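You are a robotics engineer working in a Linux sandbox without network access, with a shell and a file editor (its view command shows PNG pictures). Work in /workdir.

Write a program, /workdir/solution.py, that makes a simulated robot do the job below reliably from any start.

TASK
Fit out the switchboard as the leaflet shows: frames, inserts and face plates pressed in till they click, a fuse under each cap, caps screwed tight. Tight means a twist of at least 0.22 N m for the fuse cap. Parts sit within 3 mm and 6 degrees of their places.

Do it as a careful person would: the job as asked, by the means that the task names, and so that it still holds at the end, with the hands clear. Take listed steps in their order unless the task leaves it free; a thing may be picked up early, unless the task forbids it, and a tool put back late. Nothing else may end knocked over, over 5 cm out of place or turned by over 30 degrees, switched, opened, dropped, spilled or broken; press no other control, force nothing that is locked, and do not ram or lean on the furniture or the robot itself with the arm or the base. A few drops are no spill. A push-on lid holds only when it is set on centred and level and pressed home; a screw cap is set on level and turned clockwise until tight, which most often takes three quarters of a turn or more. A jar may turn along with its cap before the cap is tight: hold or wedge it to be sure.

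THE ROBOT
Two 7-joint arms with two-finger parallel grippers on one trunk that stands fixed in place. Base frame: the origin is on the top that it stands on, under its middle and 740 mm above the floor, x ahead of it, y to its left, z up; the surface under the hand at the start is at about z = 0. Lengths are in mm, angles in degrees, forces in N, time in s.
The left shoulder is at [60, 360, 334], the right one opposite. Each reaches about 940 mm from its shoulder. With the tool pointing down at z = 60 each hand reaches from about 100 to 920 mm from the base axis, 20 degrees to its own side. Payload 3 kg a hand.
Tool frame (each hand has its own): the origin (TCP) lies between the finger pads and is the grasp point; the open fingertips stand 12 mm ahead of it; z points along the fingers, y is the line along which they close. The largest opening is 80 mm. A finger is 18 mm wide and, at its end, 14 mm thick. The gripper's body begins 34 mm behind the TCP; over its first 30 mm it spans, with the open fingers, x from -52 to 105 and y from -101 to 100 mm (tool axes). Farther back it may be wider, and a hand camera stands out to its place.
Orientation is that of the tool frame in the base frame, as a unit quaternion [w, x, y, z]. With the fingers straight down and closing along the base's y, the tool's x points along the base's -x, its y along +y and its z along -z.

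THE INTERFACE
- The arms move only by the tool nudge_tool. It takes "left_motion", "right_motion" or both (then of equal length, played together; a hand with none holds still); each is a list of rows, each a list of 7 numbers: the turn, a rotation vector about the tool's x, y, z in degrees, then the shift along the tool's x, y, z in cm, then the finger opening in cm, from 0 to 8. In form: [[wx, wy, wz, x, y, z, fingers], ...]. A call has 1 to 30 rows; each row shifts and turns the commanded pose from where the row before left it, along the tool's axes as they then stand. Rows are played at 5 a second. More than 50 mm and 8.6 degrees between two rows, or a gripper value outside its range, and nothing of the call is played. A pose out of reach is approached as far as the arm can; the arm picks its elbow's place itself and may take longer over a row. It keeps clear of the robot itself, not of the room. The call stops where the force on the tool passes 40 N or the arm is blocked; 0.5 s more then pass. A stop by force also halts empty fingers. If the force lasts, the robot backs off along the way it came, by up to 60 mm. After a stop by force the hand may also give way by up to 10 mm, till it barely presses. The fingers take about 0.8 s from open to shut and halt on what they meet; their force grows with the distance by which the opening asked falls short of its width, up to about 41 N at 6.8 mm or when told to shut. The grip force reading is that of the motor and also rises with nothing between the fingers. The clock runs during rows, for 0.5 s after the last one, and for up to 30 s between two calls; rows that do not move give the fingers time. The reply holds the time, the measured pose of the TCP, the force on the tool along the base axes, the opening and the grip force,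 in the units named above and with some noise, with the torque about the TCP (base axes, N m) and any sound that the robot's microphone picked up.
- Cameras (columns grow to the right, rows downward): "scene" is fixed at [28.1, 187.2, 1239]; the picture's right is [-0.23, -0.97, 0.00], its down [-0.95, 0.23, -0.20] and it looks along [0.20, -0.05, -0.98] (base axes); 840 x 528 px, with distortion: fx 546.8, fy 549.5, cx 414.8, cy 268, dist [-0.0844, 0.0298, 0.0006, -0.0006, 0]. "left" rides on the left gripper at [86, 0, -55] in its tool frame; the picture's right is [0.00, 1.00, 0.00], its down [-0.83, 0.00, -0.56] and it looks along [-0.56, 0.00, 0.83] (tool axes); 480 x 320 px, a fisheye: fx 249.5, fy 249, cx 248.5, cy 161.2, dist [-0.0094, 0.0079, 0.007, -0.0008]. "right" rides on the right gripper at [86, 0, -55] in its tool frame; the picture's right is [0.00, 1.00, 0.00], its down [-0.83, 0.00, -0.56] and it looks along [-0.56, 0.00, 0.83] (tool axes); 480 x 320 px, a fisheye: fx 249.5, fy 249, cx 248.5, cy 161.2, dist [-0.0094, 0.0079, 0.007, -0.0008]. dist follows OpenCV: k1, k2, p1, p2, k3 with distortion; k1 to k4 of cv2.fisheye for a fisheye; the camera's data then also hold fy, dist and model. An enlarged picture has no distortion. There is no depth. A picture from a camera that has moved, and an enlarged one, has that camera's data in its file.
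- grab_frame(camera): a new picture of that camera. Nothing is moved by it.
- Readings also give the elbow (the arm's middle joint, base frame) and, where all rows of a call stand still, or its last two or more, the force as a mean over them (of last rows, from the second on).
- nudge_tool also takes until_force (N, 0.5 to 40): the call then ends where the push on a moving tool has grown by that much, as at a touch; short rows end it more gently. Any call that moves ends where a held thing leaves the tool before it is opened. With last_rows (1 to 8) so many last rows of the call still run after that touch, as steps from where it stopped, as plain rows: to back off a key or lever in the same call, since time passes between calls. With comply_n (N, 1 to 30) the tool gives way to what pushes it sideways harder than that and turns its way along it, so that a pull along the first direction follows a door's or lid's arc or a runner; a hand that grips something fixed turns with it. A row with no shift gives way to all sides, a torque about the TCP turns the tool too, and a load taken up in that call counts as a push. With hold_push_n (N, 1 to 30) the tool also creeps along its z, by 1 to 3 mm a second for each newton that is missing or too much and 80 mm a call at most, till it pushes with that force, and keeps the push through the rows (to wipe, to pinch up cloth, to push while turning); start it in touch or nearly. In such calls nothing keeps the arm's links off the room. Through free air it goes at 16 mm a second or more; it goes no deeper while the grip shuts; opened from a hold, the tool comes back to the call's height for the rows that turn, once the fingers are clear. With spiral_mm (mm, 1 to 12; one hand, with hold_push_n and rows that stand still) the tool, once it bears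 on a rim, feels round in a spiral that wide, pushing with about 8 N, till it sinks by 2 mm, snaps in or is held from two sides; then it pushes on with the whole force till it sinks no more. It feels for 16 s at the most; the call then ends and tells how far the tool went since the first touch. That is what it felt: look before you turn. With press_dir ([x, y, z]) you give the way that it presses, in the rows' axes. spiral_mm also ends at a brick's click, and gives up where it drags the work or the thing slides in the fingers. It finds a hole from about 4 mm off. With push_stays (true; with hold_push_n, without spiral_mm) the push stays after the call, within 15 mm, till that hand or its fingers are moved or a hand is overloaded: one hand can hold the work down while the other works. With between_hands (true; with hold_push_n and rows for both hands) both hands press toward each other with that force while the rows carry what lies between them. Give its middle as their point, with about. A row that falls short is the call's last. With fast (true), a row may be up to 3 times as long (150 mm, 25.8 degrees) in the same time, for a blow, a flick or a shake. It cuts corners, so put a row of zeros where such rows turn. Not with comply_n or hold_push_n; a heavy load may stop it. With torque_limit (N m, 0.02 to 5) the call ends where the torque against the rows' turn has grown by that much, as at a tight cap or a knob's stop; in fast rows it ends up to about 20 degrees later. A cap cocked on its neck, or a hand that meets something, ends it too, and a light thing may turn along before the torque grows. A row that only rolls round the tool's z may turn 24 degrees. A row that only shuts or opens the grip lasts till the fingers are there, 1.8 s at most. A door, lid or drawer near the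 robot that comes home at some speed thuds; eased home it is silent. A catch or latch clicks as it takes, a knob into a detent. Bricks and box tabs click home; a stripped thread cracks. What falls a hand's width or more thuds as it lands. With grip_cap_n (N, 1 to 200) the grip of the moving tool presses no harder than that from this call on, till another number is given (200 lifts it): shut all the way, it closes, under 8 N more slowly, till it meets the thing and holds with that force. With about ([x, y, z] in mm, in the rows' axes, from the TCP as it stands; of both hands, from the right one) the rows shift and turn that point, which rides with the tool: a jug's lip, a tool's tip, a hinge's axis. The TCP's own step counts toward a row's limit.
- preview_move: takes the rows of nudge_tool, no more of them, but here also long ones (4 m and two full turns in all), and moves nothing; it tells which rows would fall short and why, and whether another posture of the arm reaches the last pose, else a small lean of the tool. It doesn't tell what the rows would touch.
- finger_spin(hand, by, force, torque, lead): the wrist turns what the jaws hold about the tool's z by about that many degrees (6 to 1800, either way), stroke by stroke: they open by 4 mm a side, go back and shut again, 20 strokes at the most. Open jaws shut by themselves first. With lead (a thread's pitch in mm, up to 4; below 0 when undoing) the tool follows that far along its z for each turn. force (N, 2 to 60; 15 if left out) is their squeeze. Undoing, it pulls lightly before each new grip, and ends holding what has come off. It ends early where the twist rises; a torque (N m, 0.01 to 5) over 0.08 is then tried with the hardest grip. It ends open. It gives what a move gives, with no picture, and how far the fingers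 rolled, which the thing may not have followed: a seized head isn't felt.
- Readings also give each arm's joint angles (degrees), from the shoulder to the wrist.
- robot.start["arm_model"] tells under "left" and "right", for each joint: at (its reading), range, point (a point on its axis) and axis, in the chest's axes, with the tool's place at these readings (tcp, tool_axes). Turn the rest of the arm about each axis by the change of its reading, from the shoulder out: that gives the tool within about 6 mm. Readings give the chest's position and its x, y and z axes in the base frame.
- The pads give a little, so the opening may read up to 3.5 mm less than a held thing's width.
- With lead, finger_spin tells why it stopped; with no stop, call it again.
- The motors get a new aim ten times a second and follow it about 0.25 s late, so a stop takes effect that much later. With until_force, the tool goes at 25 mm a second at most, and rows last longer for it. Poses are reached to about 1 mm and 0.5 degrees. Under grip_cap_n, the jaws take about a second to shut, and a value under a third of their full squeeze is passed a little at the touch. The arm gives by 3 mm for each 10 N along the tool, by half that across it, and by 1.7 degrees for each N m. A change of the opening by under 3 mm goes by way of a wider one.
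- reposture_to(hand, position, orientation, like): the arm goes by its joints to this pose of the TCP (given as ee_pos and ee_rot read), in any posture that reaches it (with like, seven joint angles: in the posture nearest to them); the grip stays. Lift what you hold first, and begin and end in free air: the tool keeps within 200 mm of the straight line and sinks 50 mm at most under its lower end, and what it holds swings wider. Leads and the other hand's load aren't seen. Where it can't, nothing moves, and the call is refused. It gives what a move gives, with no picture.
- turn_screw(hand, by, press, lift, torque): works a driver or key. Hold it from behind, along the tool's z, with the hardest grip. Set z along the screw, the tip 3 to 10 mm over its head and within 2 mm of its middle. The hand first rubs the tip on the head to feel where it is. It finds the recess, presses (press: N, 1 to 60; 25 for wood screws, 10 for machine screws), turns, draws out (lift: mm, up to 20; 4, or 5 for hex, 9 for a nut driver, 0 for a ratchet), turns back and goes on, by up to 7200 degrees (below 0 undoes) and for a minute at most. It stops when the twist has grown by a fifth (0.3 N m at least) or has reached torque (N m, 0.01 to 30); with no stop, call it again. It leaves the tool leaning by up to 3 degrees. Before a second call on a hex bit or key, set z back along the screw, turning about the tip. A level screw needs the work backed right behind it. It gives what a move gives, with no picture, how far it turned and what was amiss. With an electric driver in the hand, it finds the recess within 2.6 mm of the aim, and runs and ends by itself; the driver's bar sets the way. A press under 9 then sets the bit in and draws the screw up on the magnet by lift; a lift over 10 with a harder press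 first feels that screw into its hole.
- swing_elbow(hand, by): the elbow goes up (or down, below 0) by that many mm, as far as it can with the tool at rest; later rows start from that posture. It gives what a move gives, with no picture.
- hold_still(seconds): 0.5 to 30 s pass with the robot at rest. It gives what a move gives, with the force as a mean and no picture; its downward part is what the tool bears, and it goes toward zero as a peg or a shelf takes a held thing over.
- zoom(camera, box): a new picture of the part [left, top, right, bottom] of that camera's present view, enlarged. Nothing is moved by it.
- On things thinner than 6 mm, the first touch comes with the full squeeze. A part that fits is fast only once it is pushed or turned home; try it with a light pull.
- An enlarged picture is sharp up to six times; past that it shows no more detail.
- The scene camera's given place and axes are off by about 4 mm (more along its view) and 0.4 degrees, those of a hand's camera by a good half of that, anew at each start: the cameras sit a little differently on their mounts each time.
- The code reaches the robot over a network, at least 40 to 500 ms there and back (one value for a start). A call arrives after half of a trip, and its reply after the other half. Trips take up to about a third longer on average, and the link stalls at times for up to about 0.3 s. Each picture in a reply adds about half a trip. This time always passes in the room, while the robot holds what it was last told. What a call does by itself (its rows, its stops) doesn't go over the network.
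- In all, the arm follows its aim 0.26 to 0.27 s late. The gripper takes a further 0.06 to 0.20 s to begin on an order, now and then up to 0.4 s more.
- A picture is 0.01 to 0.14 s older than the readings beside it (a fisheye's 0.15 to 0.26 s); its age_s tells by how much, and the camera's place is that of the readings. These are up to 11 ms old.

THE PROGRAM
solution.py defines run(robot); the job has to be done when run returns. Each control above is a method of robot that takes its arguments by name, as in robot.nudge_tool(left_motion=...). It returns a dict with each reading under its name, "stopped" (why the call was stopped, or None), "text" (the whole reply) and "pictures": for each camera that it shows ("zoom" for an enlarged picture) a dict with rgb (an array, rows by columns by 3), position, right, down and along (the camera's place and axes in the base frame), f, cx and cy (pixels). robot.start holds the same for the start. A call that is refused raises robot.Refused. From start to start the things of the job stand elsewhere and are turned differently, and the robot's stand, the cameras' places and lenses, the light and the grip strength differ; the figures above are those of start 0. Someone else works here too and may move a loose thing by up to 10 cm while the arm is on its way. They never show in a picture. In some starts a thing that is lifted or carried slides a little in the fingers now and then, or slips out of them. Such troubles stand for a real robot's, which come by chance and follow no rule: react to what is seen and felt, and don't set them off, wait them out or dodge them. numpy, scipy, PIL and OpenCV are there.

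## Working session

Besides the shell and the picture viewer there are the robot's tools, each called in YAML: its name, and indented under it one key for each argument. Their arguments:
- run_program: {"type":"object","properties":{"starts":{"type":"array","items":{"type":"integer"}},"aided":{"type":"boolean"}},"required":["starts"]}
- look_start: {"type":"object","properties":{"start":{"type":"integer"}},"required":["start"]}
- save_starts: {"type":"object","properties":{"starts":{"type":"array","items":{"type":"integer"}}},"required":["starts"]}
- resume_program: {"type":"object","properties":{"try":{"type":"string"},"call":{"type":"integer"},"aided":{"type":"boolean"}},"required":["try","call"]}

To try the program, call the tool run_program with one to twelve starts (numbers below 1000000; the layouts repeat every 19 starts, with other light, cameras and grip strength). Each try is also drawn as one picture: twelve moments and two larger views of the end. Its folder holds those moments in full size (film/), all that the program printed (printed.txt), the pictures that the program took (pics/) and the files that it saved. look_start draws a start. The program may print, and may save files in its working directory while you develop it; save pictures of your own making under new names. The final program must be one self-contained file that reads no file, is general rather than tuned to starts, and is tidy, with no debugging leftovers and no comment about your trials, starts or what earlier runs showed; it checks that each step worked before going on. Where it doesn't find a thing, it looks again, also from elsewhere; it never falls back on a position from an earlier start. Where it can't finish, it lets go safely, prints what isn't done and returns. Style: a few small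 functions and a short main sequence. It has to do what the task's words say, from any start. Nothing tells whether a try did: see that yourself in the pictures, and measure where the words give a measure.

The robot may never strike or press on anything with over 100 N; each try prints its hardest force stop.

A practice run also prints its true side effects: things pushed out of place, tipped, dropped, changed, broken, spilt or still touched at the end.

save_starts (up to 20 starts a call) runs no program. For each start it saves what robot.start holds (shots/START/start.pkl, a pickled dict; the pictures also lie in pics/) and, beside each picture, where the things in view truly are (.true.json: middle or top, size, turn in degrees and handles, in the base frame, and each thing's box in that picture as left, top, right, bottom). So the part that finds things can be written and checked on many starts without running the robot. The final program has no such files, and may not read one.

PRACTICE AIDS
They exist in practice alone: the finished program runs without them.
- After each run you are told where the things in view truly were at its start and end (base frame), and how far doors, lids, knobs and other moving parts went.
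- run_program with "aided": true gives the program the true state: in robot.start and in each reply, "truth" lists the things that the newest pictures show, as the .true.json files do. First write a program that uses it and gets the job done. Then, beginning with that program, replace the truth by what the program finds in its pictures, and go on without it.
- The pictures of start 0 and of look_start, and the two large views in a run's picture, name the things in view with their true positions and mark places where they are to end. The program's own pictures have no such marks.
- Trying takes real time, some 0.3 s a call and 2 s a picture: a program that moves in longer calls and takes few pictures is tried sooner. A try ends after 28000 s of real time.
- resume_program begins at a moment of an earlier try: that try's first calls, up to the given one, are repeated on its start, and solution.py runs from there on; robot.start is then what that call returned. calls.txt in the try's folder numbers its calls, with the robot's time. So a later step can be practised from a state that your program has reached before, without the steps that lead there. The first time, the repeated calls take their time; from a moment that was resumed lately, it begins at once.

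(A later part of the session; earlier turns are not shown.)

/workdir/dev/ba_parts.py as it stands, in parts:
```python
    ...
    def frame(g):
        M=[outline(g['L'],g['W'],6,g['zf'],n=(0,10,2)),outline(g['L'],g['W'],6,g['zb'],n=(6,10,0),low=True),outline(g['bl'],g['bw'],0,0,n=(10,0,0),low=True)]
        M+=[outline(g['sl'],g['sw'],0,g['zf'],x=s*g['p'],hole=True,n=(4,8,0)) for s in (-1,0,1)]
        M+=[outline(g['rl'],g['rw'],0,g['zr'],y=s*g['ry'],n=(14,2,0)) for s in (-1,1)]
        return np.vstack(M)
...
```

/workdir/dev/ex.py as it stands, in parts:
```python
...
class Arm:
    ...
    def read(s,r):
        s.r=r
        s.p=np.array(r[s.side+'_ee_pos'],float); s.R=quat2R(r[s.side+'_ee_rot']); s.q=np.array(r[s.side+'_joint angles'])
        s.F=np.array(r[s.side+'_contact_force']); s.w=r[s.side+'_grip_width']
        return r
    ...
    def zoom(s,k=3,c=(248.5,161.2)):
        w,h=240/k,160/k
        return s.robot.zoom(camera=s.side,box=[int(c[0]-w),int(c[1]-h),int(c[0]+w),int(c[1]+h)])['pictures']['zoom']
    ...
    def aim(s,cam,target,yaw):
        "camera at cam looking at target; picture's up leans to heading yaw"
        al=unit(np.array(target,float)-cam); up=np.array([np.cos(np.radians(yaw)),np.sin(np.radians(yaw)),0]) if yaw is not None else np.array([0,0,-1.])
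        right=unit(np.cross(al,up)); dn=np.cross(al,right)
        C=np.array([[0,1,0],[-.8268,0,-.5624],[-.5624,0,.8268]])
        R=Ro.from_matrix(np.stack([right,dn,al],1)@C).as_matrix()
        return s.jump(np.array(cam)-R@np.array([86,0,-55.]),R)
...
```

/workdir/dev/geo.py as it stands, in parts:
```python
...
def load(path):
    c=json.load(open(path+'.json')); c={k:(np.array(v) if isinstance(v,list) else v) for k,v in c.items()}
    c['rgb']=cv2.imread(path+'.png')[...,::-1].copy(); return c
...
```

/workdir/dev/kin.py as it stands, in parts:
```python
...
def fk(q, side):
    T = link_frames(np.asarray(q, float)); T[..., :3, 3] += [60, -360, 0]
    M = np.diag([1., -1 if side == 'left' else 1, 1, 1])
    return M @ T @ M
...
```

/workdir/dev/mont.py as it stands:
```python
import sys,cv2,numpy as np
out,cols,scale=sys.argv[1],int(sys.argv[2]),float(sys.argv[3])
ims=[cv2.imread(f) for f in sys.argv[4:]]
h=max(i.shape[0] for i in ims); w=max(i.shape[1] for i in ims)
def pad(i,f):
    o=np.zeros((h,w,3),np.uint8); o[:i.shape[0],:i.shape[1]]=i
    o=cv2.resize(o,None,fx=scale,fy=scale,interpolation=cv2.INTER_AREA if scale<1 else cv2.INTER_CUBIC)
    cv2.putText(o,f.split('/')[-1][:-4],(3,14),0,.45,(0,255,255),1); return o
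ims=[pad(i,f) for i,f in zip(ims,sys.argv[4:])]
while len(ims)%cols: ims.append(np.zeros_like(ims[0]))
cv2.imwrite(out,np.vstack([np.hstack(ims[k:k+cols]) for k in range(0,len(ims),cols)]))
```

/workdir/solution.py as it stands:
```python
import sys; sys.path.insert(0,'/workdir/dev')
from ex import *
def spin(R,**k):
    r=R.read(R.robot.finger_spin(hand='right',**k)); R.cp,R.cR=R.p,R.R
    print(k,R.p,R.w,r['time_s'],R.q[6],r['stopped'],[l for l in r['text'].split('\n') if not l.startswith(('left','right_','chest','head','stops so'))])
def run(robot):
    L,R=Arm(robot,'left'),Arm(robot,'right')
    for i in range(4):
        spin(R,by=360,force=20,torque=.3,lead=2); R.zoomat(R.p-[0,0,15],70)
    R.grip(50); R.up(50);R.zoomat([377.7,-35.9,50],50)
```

View /tmp/m.png

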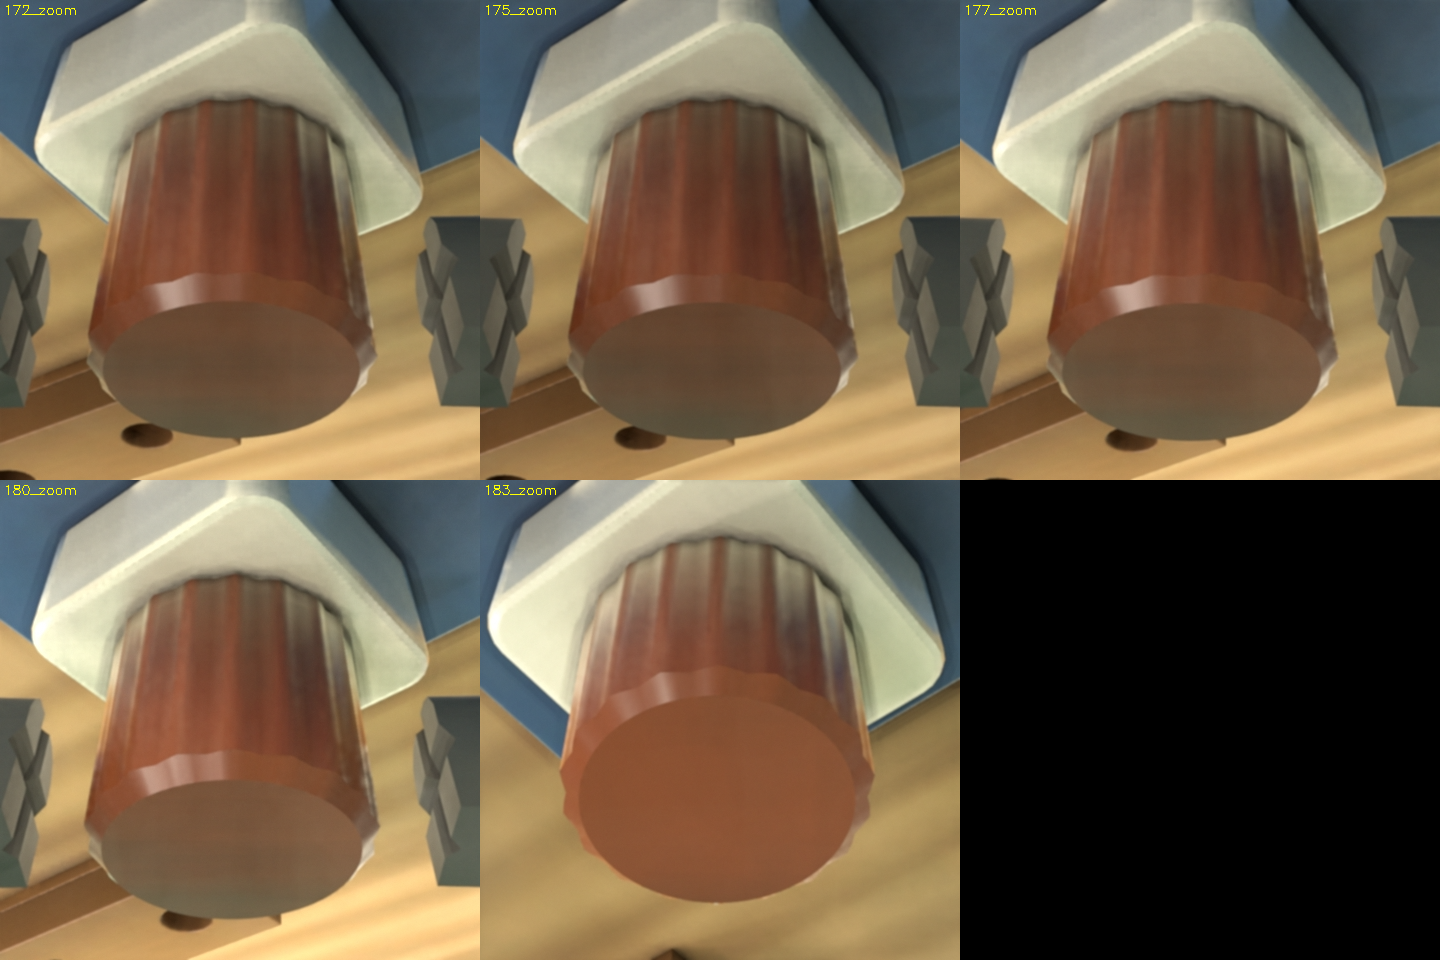

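```bash
cd /workdir; python - <<'E'
import json,glob,pickle,numpy as np
for s in range(19):
    z=set();names={}
    for f in glob.glob(f'shots/{s}/pics/*.true.json'):
        for t in json.load(open(f))['things']:
            z.add(t['foot_top_z'][0]); names[(t['name'],tuple(t['centre']))]=1
    st=pickle.load(open(f'shots/{s}/start.pkl','rb'))
    print(s,z,len(names),st['left_ee_pos'],st['right_ee_pos'],st['chest position'],np.round(st['pictures']['scene']['position']))
E
python dev/mont.py /tmp/m.png 4 .5 $(for i in $(seq 0 18); do echo shots/$i/pics/000_scene.png; done)
```

```text
0 {0.0} 16 [523.7, 349.6, 320.9] [647.4, -104.0, 333.7] [0.0, 0.1, 334.0] [  28.  187. 1239.]
1 {0.0, -2.0} 16 [410.6, 465.0, 257.8] [664.6, -45.4, 276.5] [-0.0, -0.1, 334.1] [-215. -282. 1002.]
2 {0.0} 16 [559.1, 199.2, 339.8] [486.3, -193.6, 350.1] [-0.0, 0.1, 333.9] [-99.   9. 890.]
3 {0.0} 16 [344.2, 529.8, 336.8] [540.0, 73.8, 278.6] [0.1, -0.1, 334.1] [ -59. -306. 1018.]
4 {0.0} 16 [627.7, 94.7, 303.2] [543.9, -356.9, 334.6] [0.1, 0.1, 333.9] [   3.    3. 1233.]
5 {0.0} 16 [437.4, 509.5, 340.9] [574.4, 28.5, 302.2] [0.1, -0.1, 334.1] [-286.  370. 1493.]
6 {0.0} 16 [458.9, 490.6, 346.6] [477.7, 84.4, 269.9] [0.2, -0.1, 333.9] [-102.   25.  892.]
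7 {0.0} 16 [627.2, 101.3, 317.9] [417.6, -318.9, 295.5] [-0.1, 0.1, 333.9] [ -19. -969.  720.]
8 {0.0} 16 [344.7, 474.7, 330.4] [559.1, 73.2, 348.8] [0.0, 0.0, 334.0] [-118.  347. 1161.]
9 {0.0} 16 [647.2, 88.6, 263.1] [367.3, -371.9, 312.8] [-0.0, 0.1, 334.1] [ -92. -126. 1566.]
10 {0.0} 16 [361.6, 445.4, 291.7] [559.8, 24.0, 336.8] [0.1, 0.1, 334.0] [  37.  412. 1219.]
11 {0.0} 16 [427.3, 515.6, 303.7] [569.6, 84.9, 305.8] [0.1, -0.1, 334.1] [-99.  19. 892.]
12 {0.0} 16 [526.8, 437.5, 295.4] [567.1, -24.5, 286.5] [-0.1, -0.1, 334.0] [  -4.  -21. 1191.]
13 {0.0} 16 [565.5, 164.9, 342.6] [472.3, -304.8, 347.0] [0.1, 0.1, 334.0] [ -36. -820.  810.]
14 {0.0} 16 [419.6, 524.2, 351.3] [484.2, 30.4, 320.3] [-0.1, 0.1, 333.9] [ -20.  292. 1197.]
15 {0.0} 16 [512.0, 392.8, 355.8] [617.9, -127.5, 277.8] [0.0, -0.0, 334.2] [  70.  114. 1214.]
16 {0.0} 16 [553.9, -24.6, 305.8] [357.4, -432.4, 360.2] [0.1, -0.0, 334.0] [   4. -617. 1528.]
17 {0.0} 16 [532.7, -0.8, 340.7] [481.7, -468.3, 297.5] [0.0, -0.2, 334.1] [ -251. -1068.  1098.]
18 {0.0} 16 [456.1, 496.7, 316.7] [480.1, 69.6, 265.4] [0.0, -0.1, 334.0] [-103.   25.  890.]
```

View /tmp/m.png

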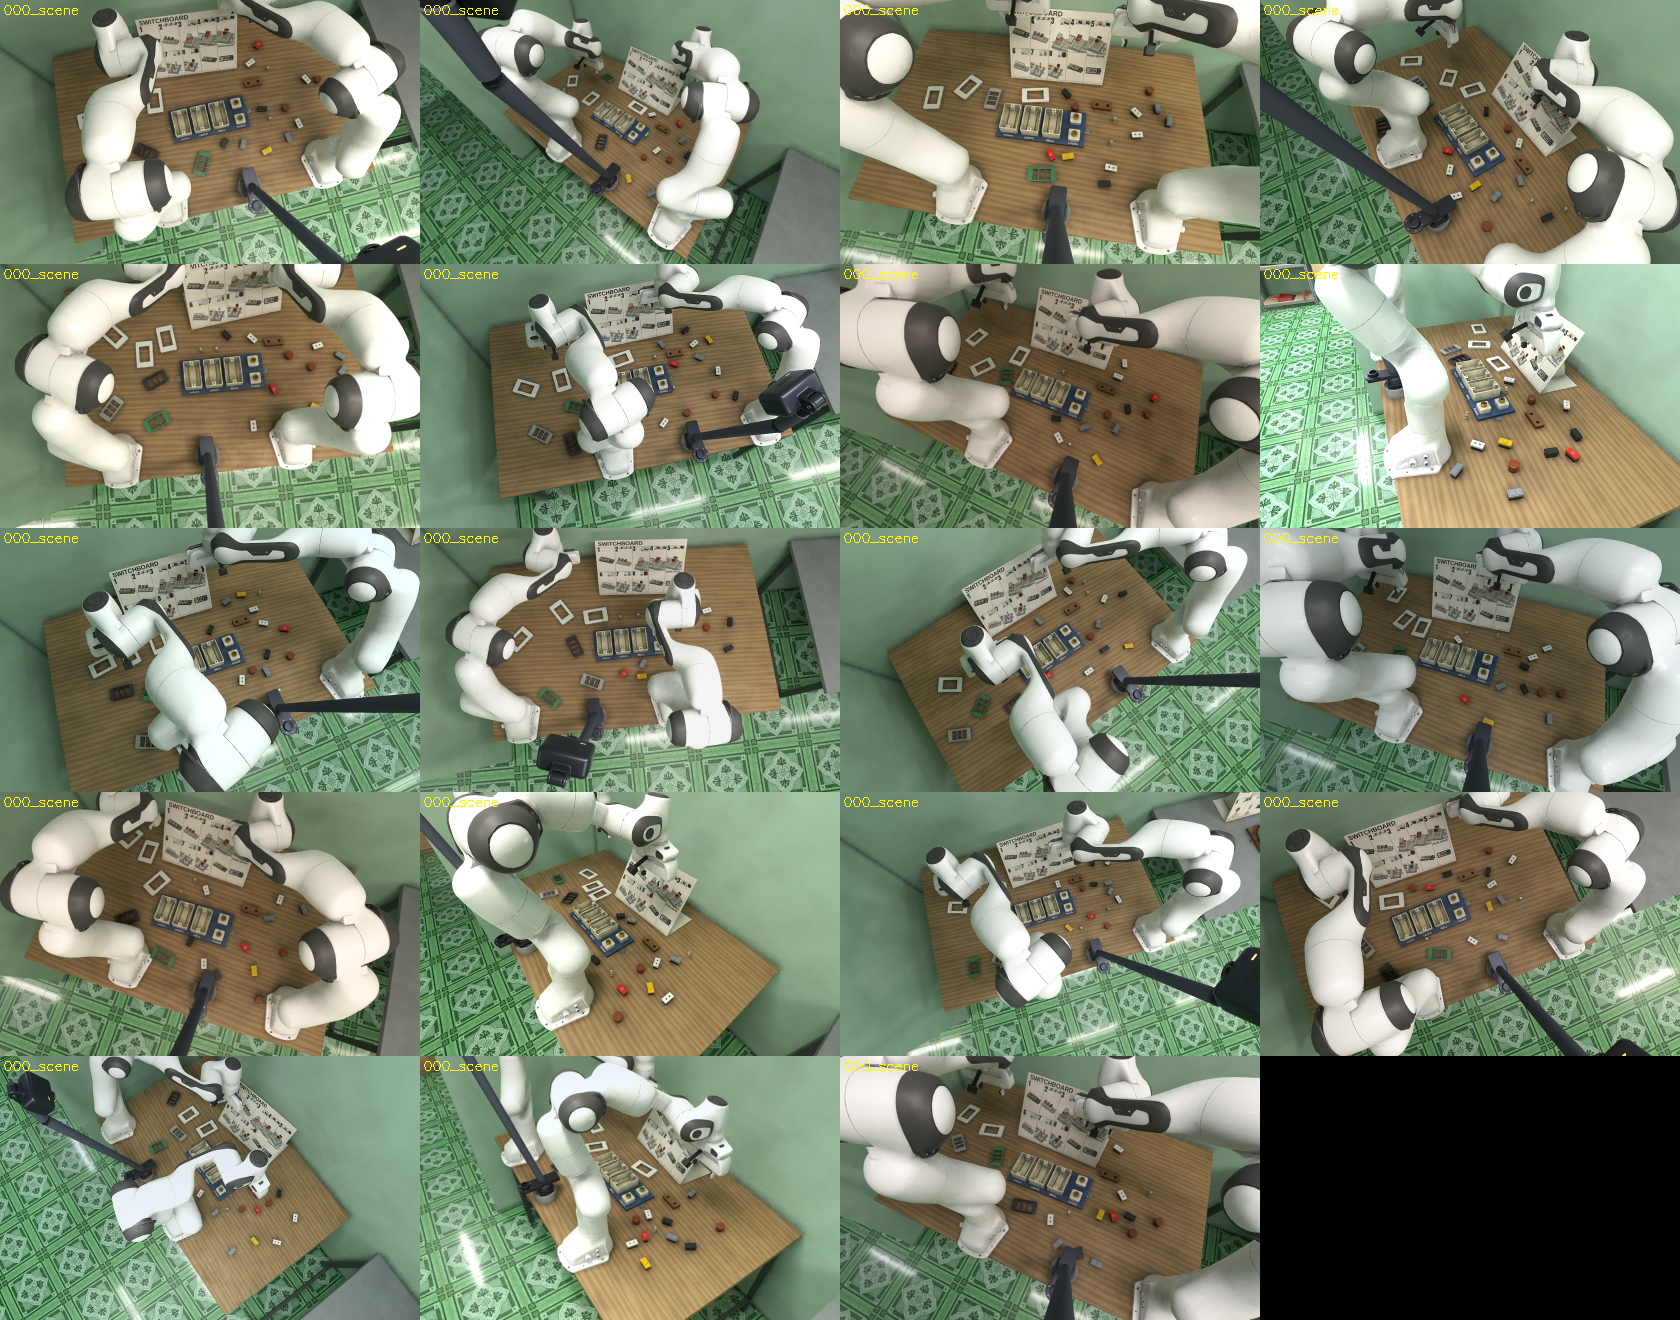

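```bash
cd /workdir; cat > /tmp/o.py <<'E'
import json,cv2,numpy as np,sys
def ortho(s,z):
    c=json.load(open(f'shots/{s}/pics/000_scene.json')); im=cv2.imread(f'shots/{s}/pics/000_scene.png')
    X,Y=np.meshgrid(np.arange(1300,-700,-5.),np.arange(1500,-1300,-5.),indexing='ij')
    P=np.stack([X,Y,X*0+z],-1)-c['position']; d=P@np.array([c['right'],c['down'],c['along']]).T
    x,y=d[...,0]/d[...,2],d[...,1]/d[...,2]; r=x*x+y*y; k=c['dist']; g=1+k[0]*r+k[1]*r*r
    u=np.where((d[...,2]>0)&(r<1.5),x*g*c['f']+c['cx'],-9); o=cv2.remap(im,u.astype('f4'),(y*g*c['fy']+c['cy']).astype('f4'),1)
    for x in range(-500,1300,500): cv2.line(o,(0,(1300-x)//5),(560,(1300-x)//5),(0,0,255) if x==0 else (255,0,0),1)
    for y in range(-1000,1500,500): cv2.line(o,((1500-y)//5,0),((1500-y)//5,400),(0,0,255) if y==0 else (255,0,0),1)
    cv2.putText(o,f'{s} z={z}',(5,20),0,.6,(0,255,255),1); return o
S=[[9,5,16],[17,7,13]]
cv2.imwrite('/tmp/m.png',np.vstack([np.hstack([ortho(s,z) for s in row]) for row,z in ((S[0],0),(S[0],-740),(S[1],0))]))
E
python /tmp/o.py
```

```text
(no output)
```

View /tmp/m.png

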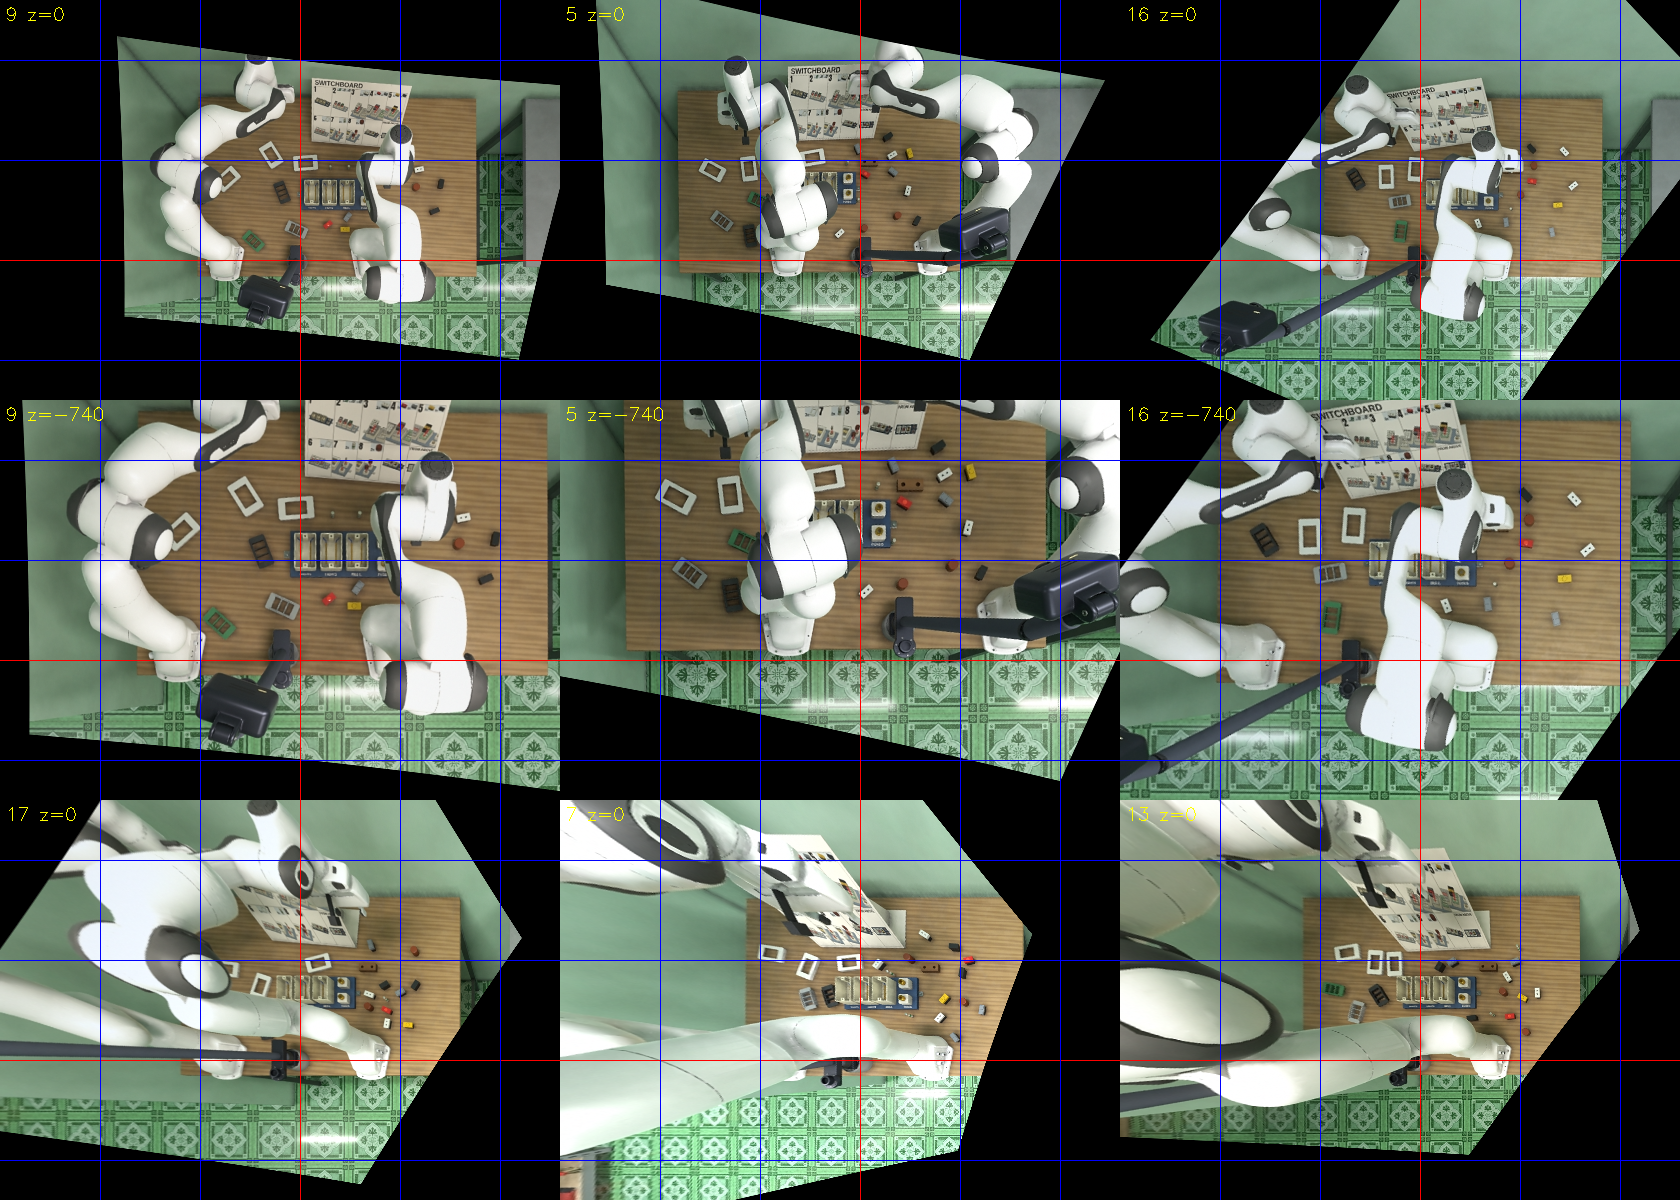

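```bash
mkdir -p /workdir/dev/src; cd /workdir/dev; cat > src/a_geometry.py <<'E'
"""Fits out the switchboard in the leaflet's order: frames, inserts, face plates, fuses, caps.

Every thing is a union of rounded prisms. The same shapes serve to find it in the hand cameras'
pictures, to measure how it sits in the fingers, and to keep the arms clear of it.
Lengths are in mm, angles in degrees, poses are 4 x 4 matrices in the base frame.
"""
from dataclasses import dataclass, field
from functools import lru_cache
from itertools import product
from typing import NamedTuple

import cv2
import numpy as np
from scipy.sparse.csgraph import shortest_path
from scipy.spatial.distance import cdist
from scipy.spatial.transform import Rotation

inv = np.linalg.inv


class Trouble(Exception):
    """A step did not work out."""


# ---------------------------------------------------------------- poses and shapes

def move(x=0., y=0., z=0., rx=0., ry=0., rz=0.):
    """The pose (or array of poses) with this shift and this rotation vector."""
    v = np.stack(np.broadcast_arrays(x, y, z, rx, ry, rz), -1)
    pose = np.tile(np.eye(4), (*v.shape[:-1], 1, 1))
    pose[..., :3, :3] = Rotation.from_rotvec(v[..., 3:], degrees=True).as_matrix()
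    pose[..., :3, 3] = v[..., :3]
    return pose


def unmove(pose):
    return np.r_[pose[:3, 3], Rotation.from_matrix(pose[:3, :3]).as_rotvec(degrees=True)]


def apply(pose, points):
    return points @ pose[..., :3, :3].swapaxes(-1, -2) + pose[..., None, :3, 3]


def unit(v):
    return v / np.linalg.norm(v, axis=-1, keepdims=True)


def dot(a, b):
    return (a * b).sum(-1)


class Prism(NamedTuple):
    """An upright prism with rounded corners. A shape is a tuple of them, added or cut out in turn."""
    length: float
    width: float
    bottom: float
    top: float
    radius: float = 0.
    x: float = 0.
    y: float = 0.
    hole: bool = False


def disc(diameter, bottom, top, **place):
    return Prism(diameter, diameter, bottom, top, diameter / 2, **place)


def depth(shape, points):
    """Signed distance from a shape to points in its frame."""
    total = np.full(points.shape[:-1], np.inf)
    for p in shape:
        a = abs(points[..., 0] - p.x) - p.length / 2 + p.radius
        b = abs(points[..., 1] - p.y) - p.width / 2 + p.radius
        side = np.hypot(a.clip(0), b.clip(0)) + np.maximum(a, b).clip(None, 0) - p.radius
        end = abs(points[..., 2] - (p.top + p.bottom) / 2) - (p.top - p.bottom) / 2
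        d = np.hypot(side.clip(0), end.clip(0)) + np.maximum(side, end).clip(None, 0)
        total = np.maximum(total, -d) if p.hole else np.minimum(total, d)
    return total


@lru_cache(None)
def outline(p, z, step=4.):
    """Points round a prism at height z, and the normals that point out of the material there."""
    rows = []
    a, b = p.length / 2 - p.radius, p.width / 2 - p.radius
    for s in (1, -1):
        rows += [(t, s * b, 0, s) for t in np.linspace(-a, a, int(2 * a / step) + 2)[1:-1]]
        rows += [(s * a, t, s, 0) for t in np.linspace(-b, b, int(2 * b / step) + 2)[1:-1]]
    n = 4 * int(np.sqrt(p.radius) * 6 / step + 1)
    for t in (np.arange(n) + .5) * 2 * np.pi / n:
        rows.append((np.sign(np.cos(t)) * a, np.sign(np.sin(t)) * b, np.cos(t), np.sin(t)))
    x, y, nx, ny = np.array(rows).T
    normals = np.stack([nx, ny, 0 * nx], 1)
    return np.stack([x + p.x, y + p.y, 0 * x + z], 1) + p.radius * normals, -normals if p.hole else normals


@lru_cache(None)
def cloud(shape):
    """Points that fill a shape's solid prisms closely enough to test it for collisions."""
    points = []
    for p in solids(shape):
        spread = lambda middle, size, step: middle + np.linspace(-.5, .5, int(size / step) + 2) * size
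        grid = np.array(list(product(spread(p.x, p.length, 14), spread(p.y, p.width, 14),
                                     spread((p.top + p.bottom) / 2, p.top - p.bottom, 30))))
        points += [grid[depth([p], grid) < .01], outline(p, p.bottom, 14)[0], outline(p, p.top, 14)[0]]
    return np.unique(np.vstack(points).round(1), axis=0)


def solids(shape):
    return tuple(p for p in shape if not p.hole)


@dataclass(eq=False)
class Thing:
    shape: tuple
    pose: np.ndarray = field(default_factory=move)
    name: str = ''

    @property
    def place(self):
        return self.pose[:3, 3]

    def distance(self, points, reach=40.):
        """Distance to points in the base frame, counted no farther than reach."""
        corners = apply(self.pose, bounds(self.shape))
        near = ((points > corners.min(0) - reach) & (points < corners.max(0) + reach)).all(-1)
        found = np.full(near.shape, reach)
        if near.any():
            found[near] = depth(self.shape, apply(inv(self.pose), points[near])).clip(None, reach)
        return found


@lru_cache(None)
def bounds(shape):
    low = np.min([(p.x - p.length / 2, p.y - p.width / 2, p.bottom) for p in solids(shape)], 0)
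    high = np.max([(p.x + p.length / 2, p.y + p.width / 2, p.top) for p in solids(shape)], 0)
    return np.array(list(product(*zip(low, high))))


E
cat > src/c_kinematics.py <<'E'
# ---------------------------------------------------------------- the arms' kinematics

LOW = np.array([-164, -99, -164, 6, -164, -33, -209.])
HIGH = np.array([164, 99, 164, 174, 164, 179, 119.])
EASY = np.array([15, 0, 0, 130, 0, 55, -45.])
PARKED = np.array([5, -25, 0, 125, 0, 80, -45.])
LINKS = [(0, 334, 0), (0, 0, -90), (0, 316, 90), (82.5, 0, 90), (-82.5, 384, -90), (0, 0, 90), (88, 0, 90)]
MIRROR = {'right': np.eye(4), 'left': np.diag([1., -1, 1, 1])}
FOOT = np.array([60, -360, 0.])
# Balls that wrap the links: link, centre in its frame, radius. The first five are shoulder and upper arm.
BALLS = np.array([
    (0, 0, 70, 0, 64), (0, 0, -70, 0, 64), (1, 0, -70, 0, 64), (1, 0, -135, 0, 62), (1, 0, -200, 0, 62),
    (2, 0, 0, -70, 62), (3, 0, 0, 55, 60), (3, 0, 0, -55, 60), (3, -75, 55, 0, 62), (3, -82, 115, 0, 62),
    (4, 0, 0, -210, 62), (4, 0, 50, -150, 50), (4, 0, -50, -150, 50), (4, 0, 75, -80, 42), (4, 0, -75, -80, 42),
    (4, 0, 70, 0, 58), (4, 0, -70, 0, 58), (5, 0, 0, 0, 60), (5, 88, 35, 0, 54), (5, 88, -10, 0, 54),
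    (6, 0, 0, 70, 52), (6, 0, 60, 75, 32), (6, 0, -60, 75, 32)])


def forward(side, q):
    """The tool's pose and the centres of the links' balls, for one or many sets of joint readings."""
    angles = np.radians(q * [1, 1, 1, -1, 1, -1, 1] + [0, 0, 0, 0, 0, 180, 0])
    pose, frames = move(*FOOT), []
    for (a, d, twist), angle in zip(LINKS, np.degrees(np.moveaxis(angles, -1, 0))):
        pose = pose @ move(a, rx=twist) @ move(z=d, rz=angle)
        frames.append(MIRROR[side] @ pose)
    frames = np.stack(frames, -3)
    balls = apply(frames[..., BALLS[:, 0], :, :], BALLS[:, None, 1:4])[..., 0, :]
    return frames[..., 6, :, :] @ move(z=207, rz=180) @ MIRROR[side], balls


def postures(side, tool):
    """All joint readings that give this tool pose, with the last joint in steps of 1.5 degrees."""
    tool = MIRROR[side] @ tool @ MIRROR[side]
    q7, bend, flip = (g.ravel() for g in np.meshgrid(np.radians(np.arange(LOW[6], HIGH[6], 1.5)), [1, -1], [1, -1]))
    mix = lambda a, u, b, v: a[:, None] * u + b[:, None] * v
    turn = lambda u, v, axis: np.arctan2(dot(np.cross(u, v), axis), dot(u, v))
    z7, x6 = tool[:3, 2], mix(-np.cos(q7), tool[:3, 0], np.sin(q7), tool[:3, 1])
    wrist = tool[:3, 3] - 207 * z7 - 88 * x6 - FOOT - [0, 0, 334]
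    upper, fore = np.hypot(316, 82.5), np.hypot(384, 82.5)
    with np.errstate(invalid='ignore'):
        q4 = (np.arctan2(82.5, 316) + np.arctan2(82.5, 384)
              + np.arccos((dot(wrist, wrist) - upper ** 2 - fore ** 2) / (2 * upper * fore)))
        along, a, b = 384 + 316 * np.cos(q4) + 82.5 * np.sin(q4), dot(wrist, x6), wrist @ z7
        q6 = np.arctan2(a, b) + bend * np.arccos(along / np.hypot(a, b))
    z5 = mix(np.sin(q6), x6, np.cos(q6), z7)
    x4 = unit(along[:, None] * z5 - wrist)
    z3, x3 = mix(-np.sin(q4), x4, np.cos(q4), z5), mix(np.cos(q4), x4, np.sin(q4), z5)
    q1, q2 = np.arctan2(flip * z3[:, 1], flip * z3[:, 0]), flip * np.arccos(z3[:, 2].clip(-1, 1))
    q3 = turn(np.stack([np.cos(q1) * np.cos(q2), np.sin(q1) * np.cos(q2), -np.sin(q2)], 1), x3, z3)
    q5 = turn(x4, mix(-np.cos(q6), x6, np.sin(q6), z7), z5)
    q = np.degrees(np.stack([q1, q2, q3, q4, q5, (q6 + np.pi / 2) % (2 * np.pi) - np.pi / 2, q7], 1))
    return q[((q > LOW + 2) & (q < HIGH - 2)).all(1)]


def strain(q):
    """How awkward a posture is: far from an easy one, or near the joints' limits."""
    room = np.minimum(q - LOW, HIGH - q)
    return (((q - EASY) * [.4, .3, .8, .3, 1, .3, .25]) ** 2 + 12 * (18 - room).clip(0) ** 2).sum(-1) / 1000


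def nearest(side, tool, like):
    """The posture for this tool pose that is nearest to a given one, or None if all are far from it."""
    q = postures(side, tool)
    change = np.linalg.norm(q - like, axis=1)
    return q[change.argmin()] if len(q) and change.min() < 60 else None


@lru_cache(None)
def hand(opening):
    """The gripper's shape in the tool frame; the finger tips come first."""
    tips = [Prism(18, 14, -9, 12.3, y=s * (opening / 2 + 7)) for s in (1, -1)]
    roots = [Prism(21, 26, -34, -9, y=s * (opening / 2 + 13)) for s in (1, -1)]
    return (*tips, *roots, Prism(58, 208, -107, -33, 16), Prism(30, 56, -87, -45, x=-45), Prism(84, 46, -95, -40, x=69))


E
python - <<'E'
import sys,time; sys.path.insert(0,'/workdir/dev')
exec(open('/workdir/dev/src/a_geometry.py').read()+open('/workdir/dev/src/c_kinematics.py').read())
import kin
q=np.array([53.1, 19.0, -33.9, 96.6, 11.3, 67.9, 16.4])
for side in ('left','right'):
    T,b=forward(side,q); print(abs(T-kin.fk(q,side)[-1]).max(), b.shape)
    t=time.time(); qs=postures(side,T); print(len(qs),time.time()-t); t=time.time(); T2,b=forward(side,qs); print(abs(T2-T).max(),time.time()-t,b.shape)
print(len(cloud(hand(80))), forward('right',PARKED)[0].round(1))
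E
```

```text
5.684341886080802e-14 (23, 3)
92 0.002253293991088867
4.973799150320701e-13 0.007086277008056641 (92, 23, 3)
5.684341886080802e-14 (23, 3)
92 0.00193023681640625
4.973799150320701e-13 0.0025424957275390625 (92, 23, 3)
666 [[  -0.6   -0.8   -0.   480.1]
 [  -0.8    0.6   -0.  -323.2]
 [   0.    -0.    -1.   462.8]
 [   0.     0.     0.     1. ]]
```

```bash
cd /workdir/dev; python - <<'E'
import re
p='/workdir/dev/src/c_kinematics.py'; s=open(p).read()
s=s.replace("PARKED = np.array([5, -25, 0, 125, 0, 80, -45.])","PARKED = np.array([0, -20, 0, 100, 0, 85, 0.])")
s=s.replace("""The first five are shoulder and upper arm.
BALLS = np.array([
    (0, 0, 70, 0, 64), (0, 0, -70, 0, 64), (1, 0, -70, 0, 64), (1, 0, -135, 0, 62), (1, 0, -200, 0, 62),
    (2, 0, 0, -70, 62),""","""The first seven are shoulder and upper arm.
BALLS = np.array([
    (0, 0, 0, -130, 62), (0, 0, 0, -65, 68), (0, 0, 70, 0, 64), (0, 0, -70, 0, 64),
    (1, 0, -70, 0, 66), (1, 0, -135, 0, 62), (1, 0, -200, 0, 62),
    (2, 0, 0, -70, 62),""")
open(p,'w').write(s)
E
cat > src/b_things.py <<'E'
# ---------------------------------------------------------------- the things of the job

BOXES = (86, 0, -86)
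HOLDERS = ((38, -178.1), (-38, -178.1))
BOARD = (Prism(155, 352, 0, 12, 3, y=-45.7),
         *(p for y in BOXES for p in (
             Prism(116, 72, 12, 52.1, 8, y=y), Prism(110, 65.6, 15, 52.1, 5, y=y, hole=True),
             *(disc(5.7, 40, 52.1, x=x, y=y, hole=True) for x in (48, -48)))),
         *(p for x, y in HOLDERS for p in (
             Prism(44, 44, 12, 34, 4, x, y), disc(23, 34, 46, x=x, y=y), disc(12.6, 24, 46, x=x, y=y, hole=True))))
MAST = (disc(130, 0, 60), Prism(225, 64, 60, 125, 10, x=-17), Prism(200, 70, 125, 800, 30, x=-65),
        Prism(220, 220, 800, 1000, 30, x=-100))
ARM_FOOT = (Prism(215, 180, 0, 30, 50, x=-40), Prism(190, 150, 30, 90, 60, x=-30), disc(126, 90, 190))
WALL = (Prism(200, 4000, 0, 2000, x=100),)


E
cat > src/d_vision.py <<'E'
# ---------------------------------------------------------------- pictures

class Picture:
    """An enlarged (distortion-free) picture; fix is the camera's offset from where it is said to be."""

    def __init__(self, data, fix):
        self.said = move(*data['position'])
        self.said[:3, :3] = Rotation.from_matrix(np.stack([data['right'], data['down'], data['along']], 1)).as_matrix()
        self.fix, self.focal, self.centre = fix, data['f'], np.array([data['cx'], data['cy']]) - .5
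        self.rgb = data['rgb'].astype(np.float32)

    @property
    def pose(self):
        return self.said @ self.fix

    def project(self, points):
        ray = apply(inv(self.pose), points)
        return ray[..., :2] / ray[..., 2:].clip(1) * self.focal + self.centre

    @staticmethod
    def sample(image, pixels):
        pixels = pixels.astype(np.float32)
        return cv2.remap(image, pixels[..., 0], pixels[..., 1], cv2.INTER_LINEAR)


def table_grid(x, y):
    return np.stack(np.broadcast_arrays(x[:, None], y, 0.), -1)


def table_extent(pictures):
    x, y = np.arange(-100, 1200, 10.), np.arange(-1300, 1300, 10.)
    wood = np.zeros((len(x), len(y)), np.uint8)
    for picture in pictures:
        r, g, b = np.moveaxis(picture.sample(picture.rgb, picture.project(table_grid(x, y))), -1, 0)
        wood |= (r > 1.08 * g) & (g > 1.15 * b)
    wood = cv2.morphologyEx(wood, cv2.MORPH_OPEN, np.ones((5, 5)))
    rows, columns = np.nonzero(wood)
    return x[rows.max()], y[columns.min()], y[columns.max()]


E
cat > src/e_arm.py <<'E'
# ---------------------------------------------------------------- moving an arm

DOWN = move(rx=180)
CAMERA = move(86, 0, -55, ry=-34.2) @ move(rz=90)
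TRAVEL_FLOOR, TRAVEL_GAP = 30, 14


class Arm:
    """One arm with its gripper and camera. room lists the things that it has to keep clear of."""

    def __init__(self, robot, side, room):
        self.robot, self.side, self.room, self.other = robot, side, room, None
        self.opening, self.load, self.camera_fix = 80., None, move()
        self.read(robot.start)
        self.aim = self.tool

    def read(self, reply):
        w, x, y, z = reply[self.side + '_ee_rot']
        self.tool = move(*reply[self.side + '_ee_pos'], *Rotation.from_quat([x, y, z, w]).as_rotvec(degrees=True))
        self.joints = np.array(reply[self.side + '_joint angles'])
        self.width = reply[self.side + '_grip_width']
        return reply

    def hand_gap(self, tools, points, floor=0):
        """Least distance from the room and the other arm, for points of the tool at each of these poses."""
        points = apply(tools, points)
        other_tool, other_balls = forward(self.other.side, self.other.joints)
        gaps = [thing.distance(points) for thing in (*self.room, Thing(hand(80), other_tool))]
        gaps.append((cdist(points.reshape(-1, 3), other_balls) - BALLS[:, 4] - 10).min(1).reshape(gaps[0].shape))
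        return np.min([*gaps, points[..., 2] - floor], (0, -1))

    def link_gap(self, q):
        """Least distance of the links from the room, the other arm and their own hand, for each posture."""
        tools, balls = forward(self.side, q)
        other_tool, other_balls = forward(self.other.side, self.other.joints)
        radii, apart = BALLS[:, 4], lambda a, b: np.linalg.norm(a[..., None, :] - b[..., None, :, :], axis=-1)
        gaps = [thing.distance(balls, 100.) for thing in (*self.room, Thing(hand(80), other_tool))]
        room = np.min([*gaps, balls[..., 2], (apart(balls, other_balls) - radii - 10).min(-1)], 0) - radii
        wrist = apart(balls[:, 13:], balls[:, :7]) - radii[13:, None] - radii[:7]
        gripper = depth(hand(80), apply(inv(tools), balls[:, :13])) - radii[:13]
        return np.min([room[:, 4:].min(1), wrist.min((1, 2)), gripper.min(1)], 0)

    def reach(self, *tools):
        """The easiest chain of clear postures through these tool poses, or None."""
        q = postures(self.side, tools[0])
        if not len(q):
            return None
        gap = self.link_gap(q)
        order = np.argsort(strain(q) + (30 - gap).clip(0) * .3)
        for first in q[order[gap[order] > 4]][:24:4]:
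            chain = [first]
            while len(chain) < len(tools) and chain[-1] is not None:
                chain.append(nearest(self.side, tools[len(chain)], chain[-1]))
            if chain[-1] is not None and self.link_gap(np.array(chain)).min() > 4:
                return chain
        return None

    def body(self):
        """Points of the hand and of what it carries, in the tool frame."""
        points = cloud(hand(round(self.opening)))
        return points if self.load is None else np.vstack([points, apply(self.load.pose, cloud(self.load.shape))])

    def travel_gap(self, q):
        return np.minimum(self.link_gap(q), self.hand_gap(forward(self.side, q)[0], self.body(), TRAVEL_FLOOR))

    def route(self, goal):
        """Postures that lead to the goal by straight, clear moves of the joints."""
        ends = np.array([self.joints, goal])
        raised = [nearest(self.side, move(z=z) @ forward(self.side, q)[0], q) for q in ends for z in (50, 120, 200)]
        random = np.random.default_rng(0)
        stray = random.permutation(np.linspace(*ends, 40)) * .7 + PARKED * .3 + random.normal(0, 22, (40, 7))
        nodes = np.array([*ends, *(q for q in raised if q is not None), PARKED, *stray.clip(LOW + 10, HIGH - 10)])
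        need = self.travel_gap(nodes)
        keep = (need > TRAVEL_GAP) | (np.arange(len(nodes)) < 2)
        nodes, need = nodes[keep], need[keep].clip(None, TRAVEL_GAP + 3) - 3
        cost, tested = cdist(nodes, nodes) + 30, set()
        while True:
            length, before = shortest_path(cost, indices=1, return_predecessors=True)
            if np.isinf(length[0]):
                raise Trouble(f'no clear way for the {self.side} arm')
            path = [0]
            while path[-1] != 1:
                path.append(before[path[-1]])
            legs = [leg for leg in zip(path, path[1:]) if leg not in tested]
            if not legs:
                return nodes[path]
            a, b = legs[0]
            tested.add((a, b))
            steps = int(abs(nodes[a] - nodes[b]).max() / 2.5) + 3
            if (self.travel_gap(np.linspace(nodes[a], nodes[b], steps)) < np.linspace(need[a], need[b], steps)).any():
                cost[a, b] = cost[b, a] = 0

    def travel(self, goal):
        """Go to a posture by a clear way."""
        path = self.route(goal)
        for a, b in zip(path, path[1:]):
            for q in np.linspace(a, b, int(abs(b - a).max() / 70) + 2)[1:]:
                self.go(forward(self.side, q)[0], q)

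    def go(self, tool, like=None):
        """Go straight to a tool pose, exactly."""
        x, y, z, w = Rotation.from_matrix(tool[:3, :3]).as_quat().tolist()
        try:
            reply = self.read(self.robot.reposture_to(
                hand=self.side, position=tool[:3, 3].tolist(), orientation=[w, x, y, z],
                like=(self.joints if like is None else like).tolist()))
        except self.robot.Refused as why:
            raise Trouble(f'the {self.side} arm refused a move: {why}')
        self.aim = self.tool if reply['stopped'] else tool
        if reply['stopped']:
            raise Trouble(f'the {self.side} arm was stopped: {reply["stopped"]}')

    def park(self):
        if abs(self.joints - PARKED).max() > 15:
            self.travel(PARKED)

    def play(self, rows, **options):
        return self.read(self.robot.nudge_tool(**{self.side + '_motion': rows}, **options))

    def rise(self, height, step=25., **options):
        """Move straight up, or down if height is below 0; True if the move was cut short."""
        count = int(np.ceil(abs(height) / step))
        row = [0, 0, 0, *(self.aim[2, :3] * height / count / 10).tolist(), self.opening / 10]
        stopped = self.play([row] * count, **options)['stopped']
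        self.aim = move(z=self.tool[2, 3] - self.aim[2, 3] if stopped else height) @ self.aim
        return bool(stopped)

    def grip(self, opening):
        self.opening = float(np.clip(opening, 0, 80))
        self.play([[0, 0, 0, 0, 0, 0, self.opening / 10]])

    def look(self, points):
        """An enlarged picture of the part of the hand camera's view that holds these points."""
        ray = apply(inv(self.tool @ CAMERA), points)
        pixels = 249 * np.arccos(unit(ray)[:, 2:]) * unit(ray[:, :2]) + [248, 161]
        box = np.r_[(pixels.min(0) - 6).clip(0, [440, 280]), (pixels.max(0) + 6).clip(40, [480, 320])]
        data = self.robot.zoom(camera=self.side, box=box.astype(int).tolist())['pictures']['zoom']
        return Picture(data, self.camera_fix)


E
cat > src/x_collect.py <<'E'
def ring(x, y, radius, z=0):
    return outline(disc(2 * radius, 0, 0, x=x, y=y), z)[0]


def viewpoints(arm, x, y, height):
    for lean, side, heading in product((0, 15), (0, 90, 180, 270), (180, 135, 225, 90, 270, 0)):
        if lean or not side:
            tool = move(x, y, rz=side) @ move(ry=lean) @ move(z=height, rz=heading - side) @ DOWN @ move(ry=22) @ move(-86, 0, 55)
            if arm.hand_gap(tool, arm.body()) > 20 and (q := arm.reach(tool)):
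                yield strain(q[0]) + lean * .3 + np.linalg.norm(q[0] - arm.joints) / 50, q[0]


def run(robot):
    walls = [Thing(WALL, move(830)), Thing(WALL, move(0, 520, rz=90))]
    unknown = Thing((Prism(600, 3000, 0, 290, x=750),))
    room = [*walls, unknown, Thing(MAST), *(Thing(ARM_FOOT, move(60, y)) for y in (360, -360))]
    left, right = arms = Arm(robot, 'left', room), Arm(robot, 'right', room)
    left.other, right.other = right, left
    for arm in arms:
        arm.rise(100)
    for arm in arms:
        arm.park()
    pictures = [arm.look(ring(350, arm.tool[1, 3] * .6, 800)) for arm in arms]
    pictures.append(Picture(robot.zoom(camera='scene', box=[0, 0, 840, 528])['pictures']['zoom'], move()))
    far, low, high = table_extent(pictures)
    print('extent', far, low, high, [table_extent([p]) for p in pictures])
    walls[0].pose, walls[1].pose = move(far + 20), move(0, high + 20, rz=90)
    columns = np.linspace(low + 200, high - 200, 4)
    for arm, ys in ((right, columns[:2]), (left, columns[:1:-1])):
        for x, y in ((130, ys[0]), (500, ys[0]), (500, ys[1]), (130, ys[1])):
            found = min(viewpoints(arm, x, y, 490), key=lambda c: c[0], default=None)
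            if found is None:
                print('no view', x, y); continue
            try:
                arm.travel(found[1])
            except Trouble as e:
                print(e); continue
            arm.look(ring(x, y, 260))
        if arm is right:
            q = min(viewpoints(arm, 450, columns.mean(), 490), key=lambda c: c[0])[1]
            arm.travel(q); arm.look(np.array([[580, columns.mean() + s * 230, 0] for s in (1, -1)] + [[735, columns.mean() + s * 230, 275] for s in (1, -1)]))
        arm.park()
E
cat src/a_* src/b_* src/c_* src/d_* src/e_* src/x_collect.py > ../solution.py; cd ..; python -c "
from solution import *
print(CAMERA.round(3), forward('right',PARKED)[0].round(1))"
```

```text
[[  0.     -0.827  -0.562  86.   ]
 [  1.      0.      0.      0.   ]
 [  0.     -0.562   0.827 -55.   ]
 [  0.      0.      0.      1.   ]] [[-1.000e+00  0.000e+00  3.000e-01  5.319e+02]
 [-0.000e+00  1.000e+00 -0.000e+00 -3.600e+02]
 [-3.000e-01 -0.000e+00 -1.000e+00  6.299e+02]
 [ 0.000e+00  0.000e+00  0.000e+00  1.000e+00]]
```

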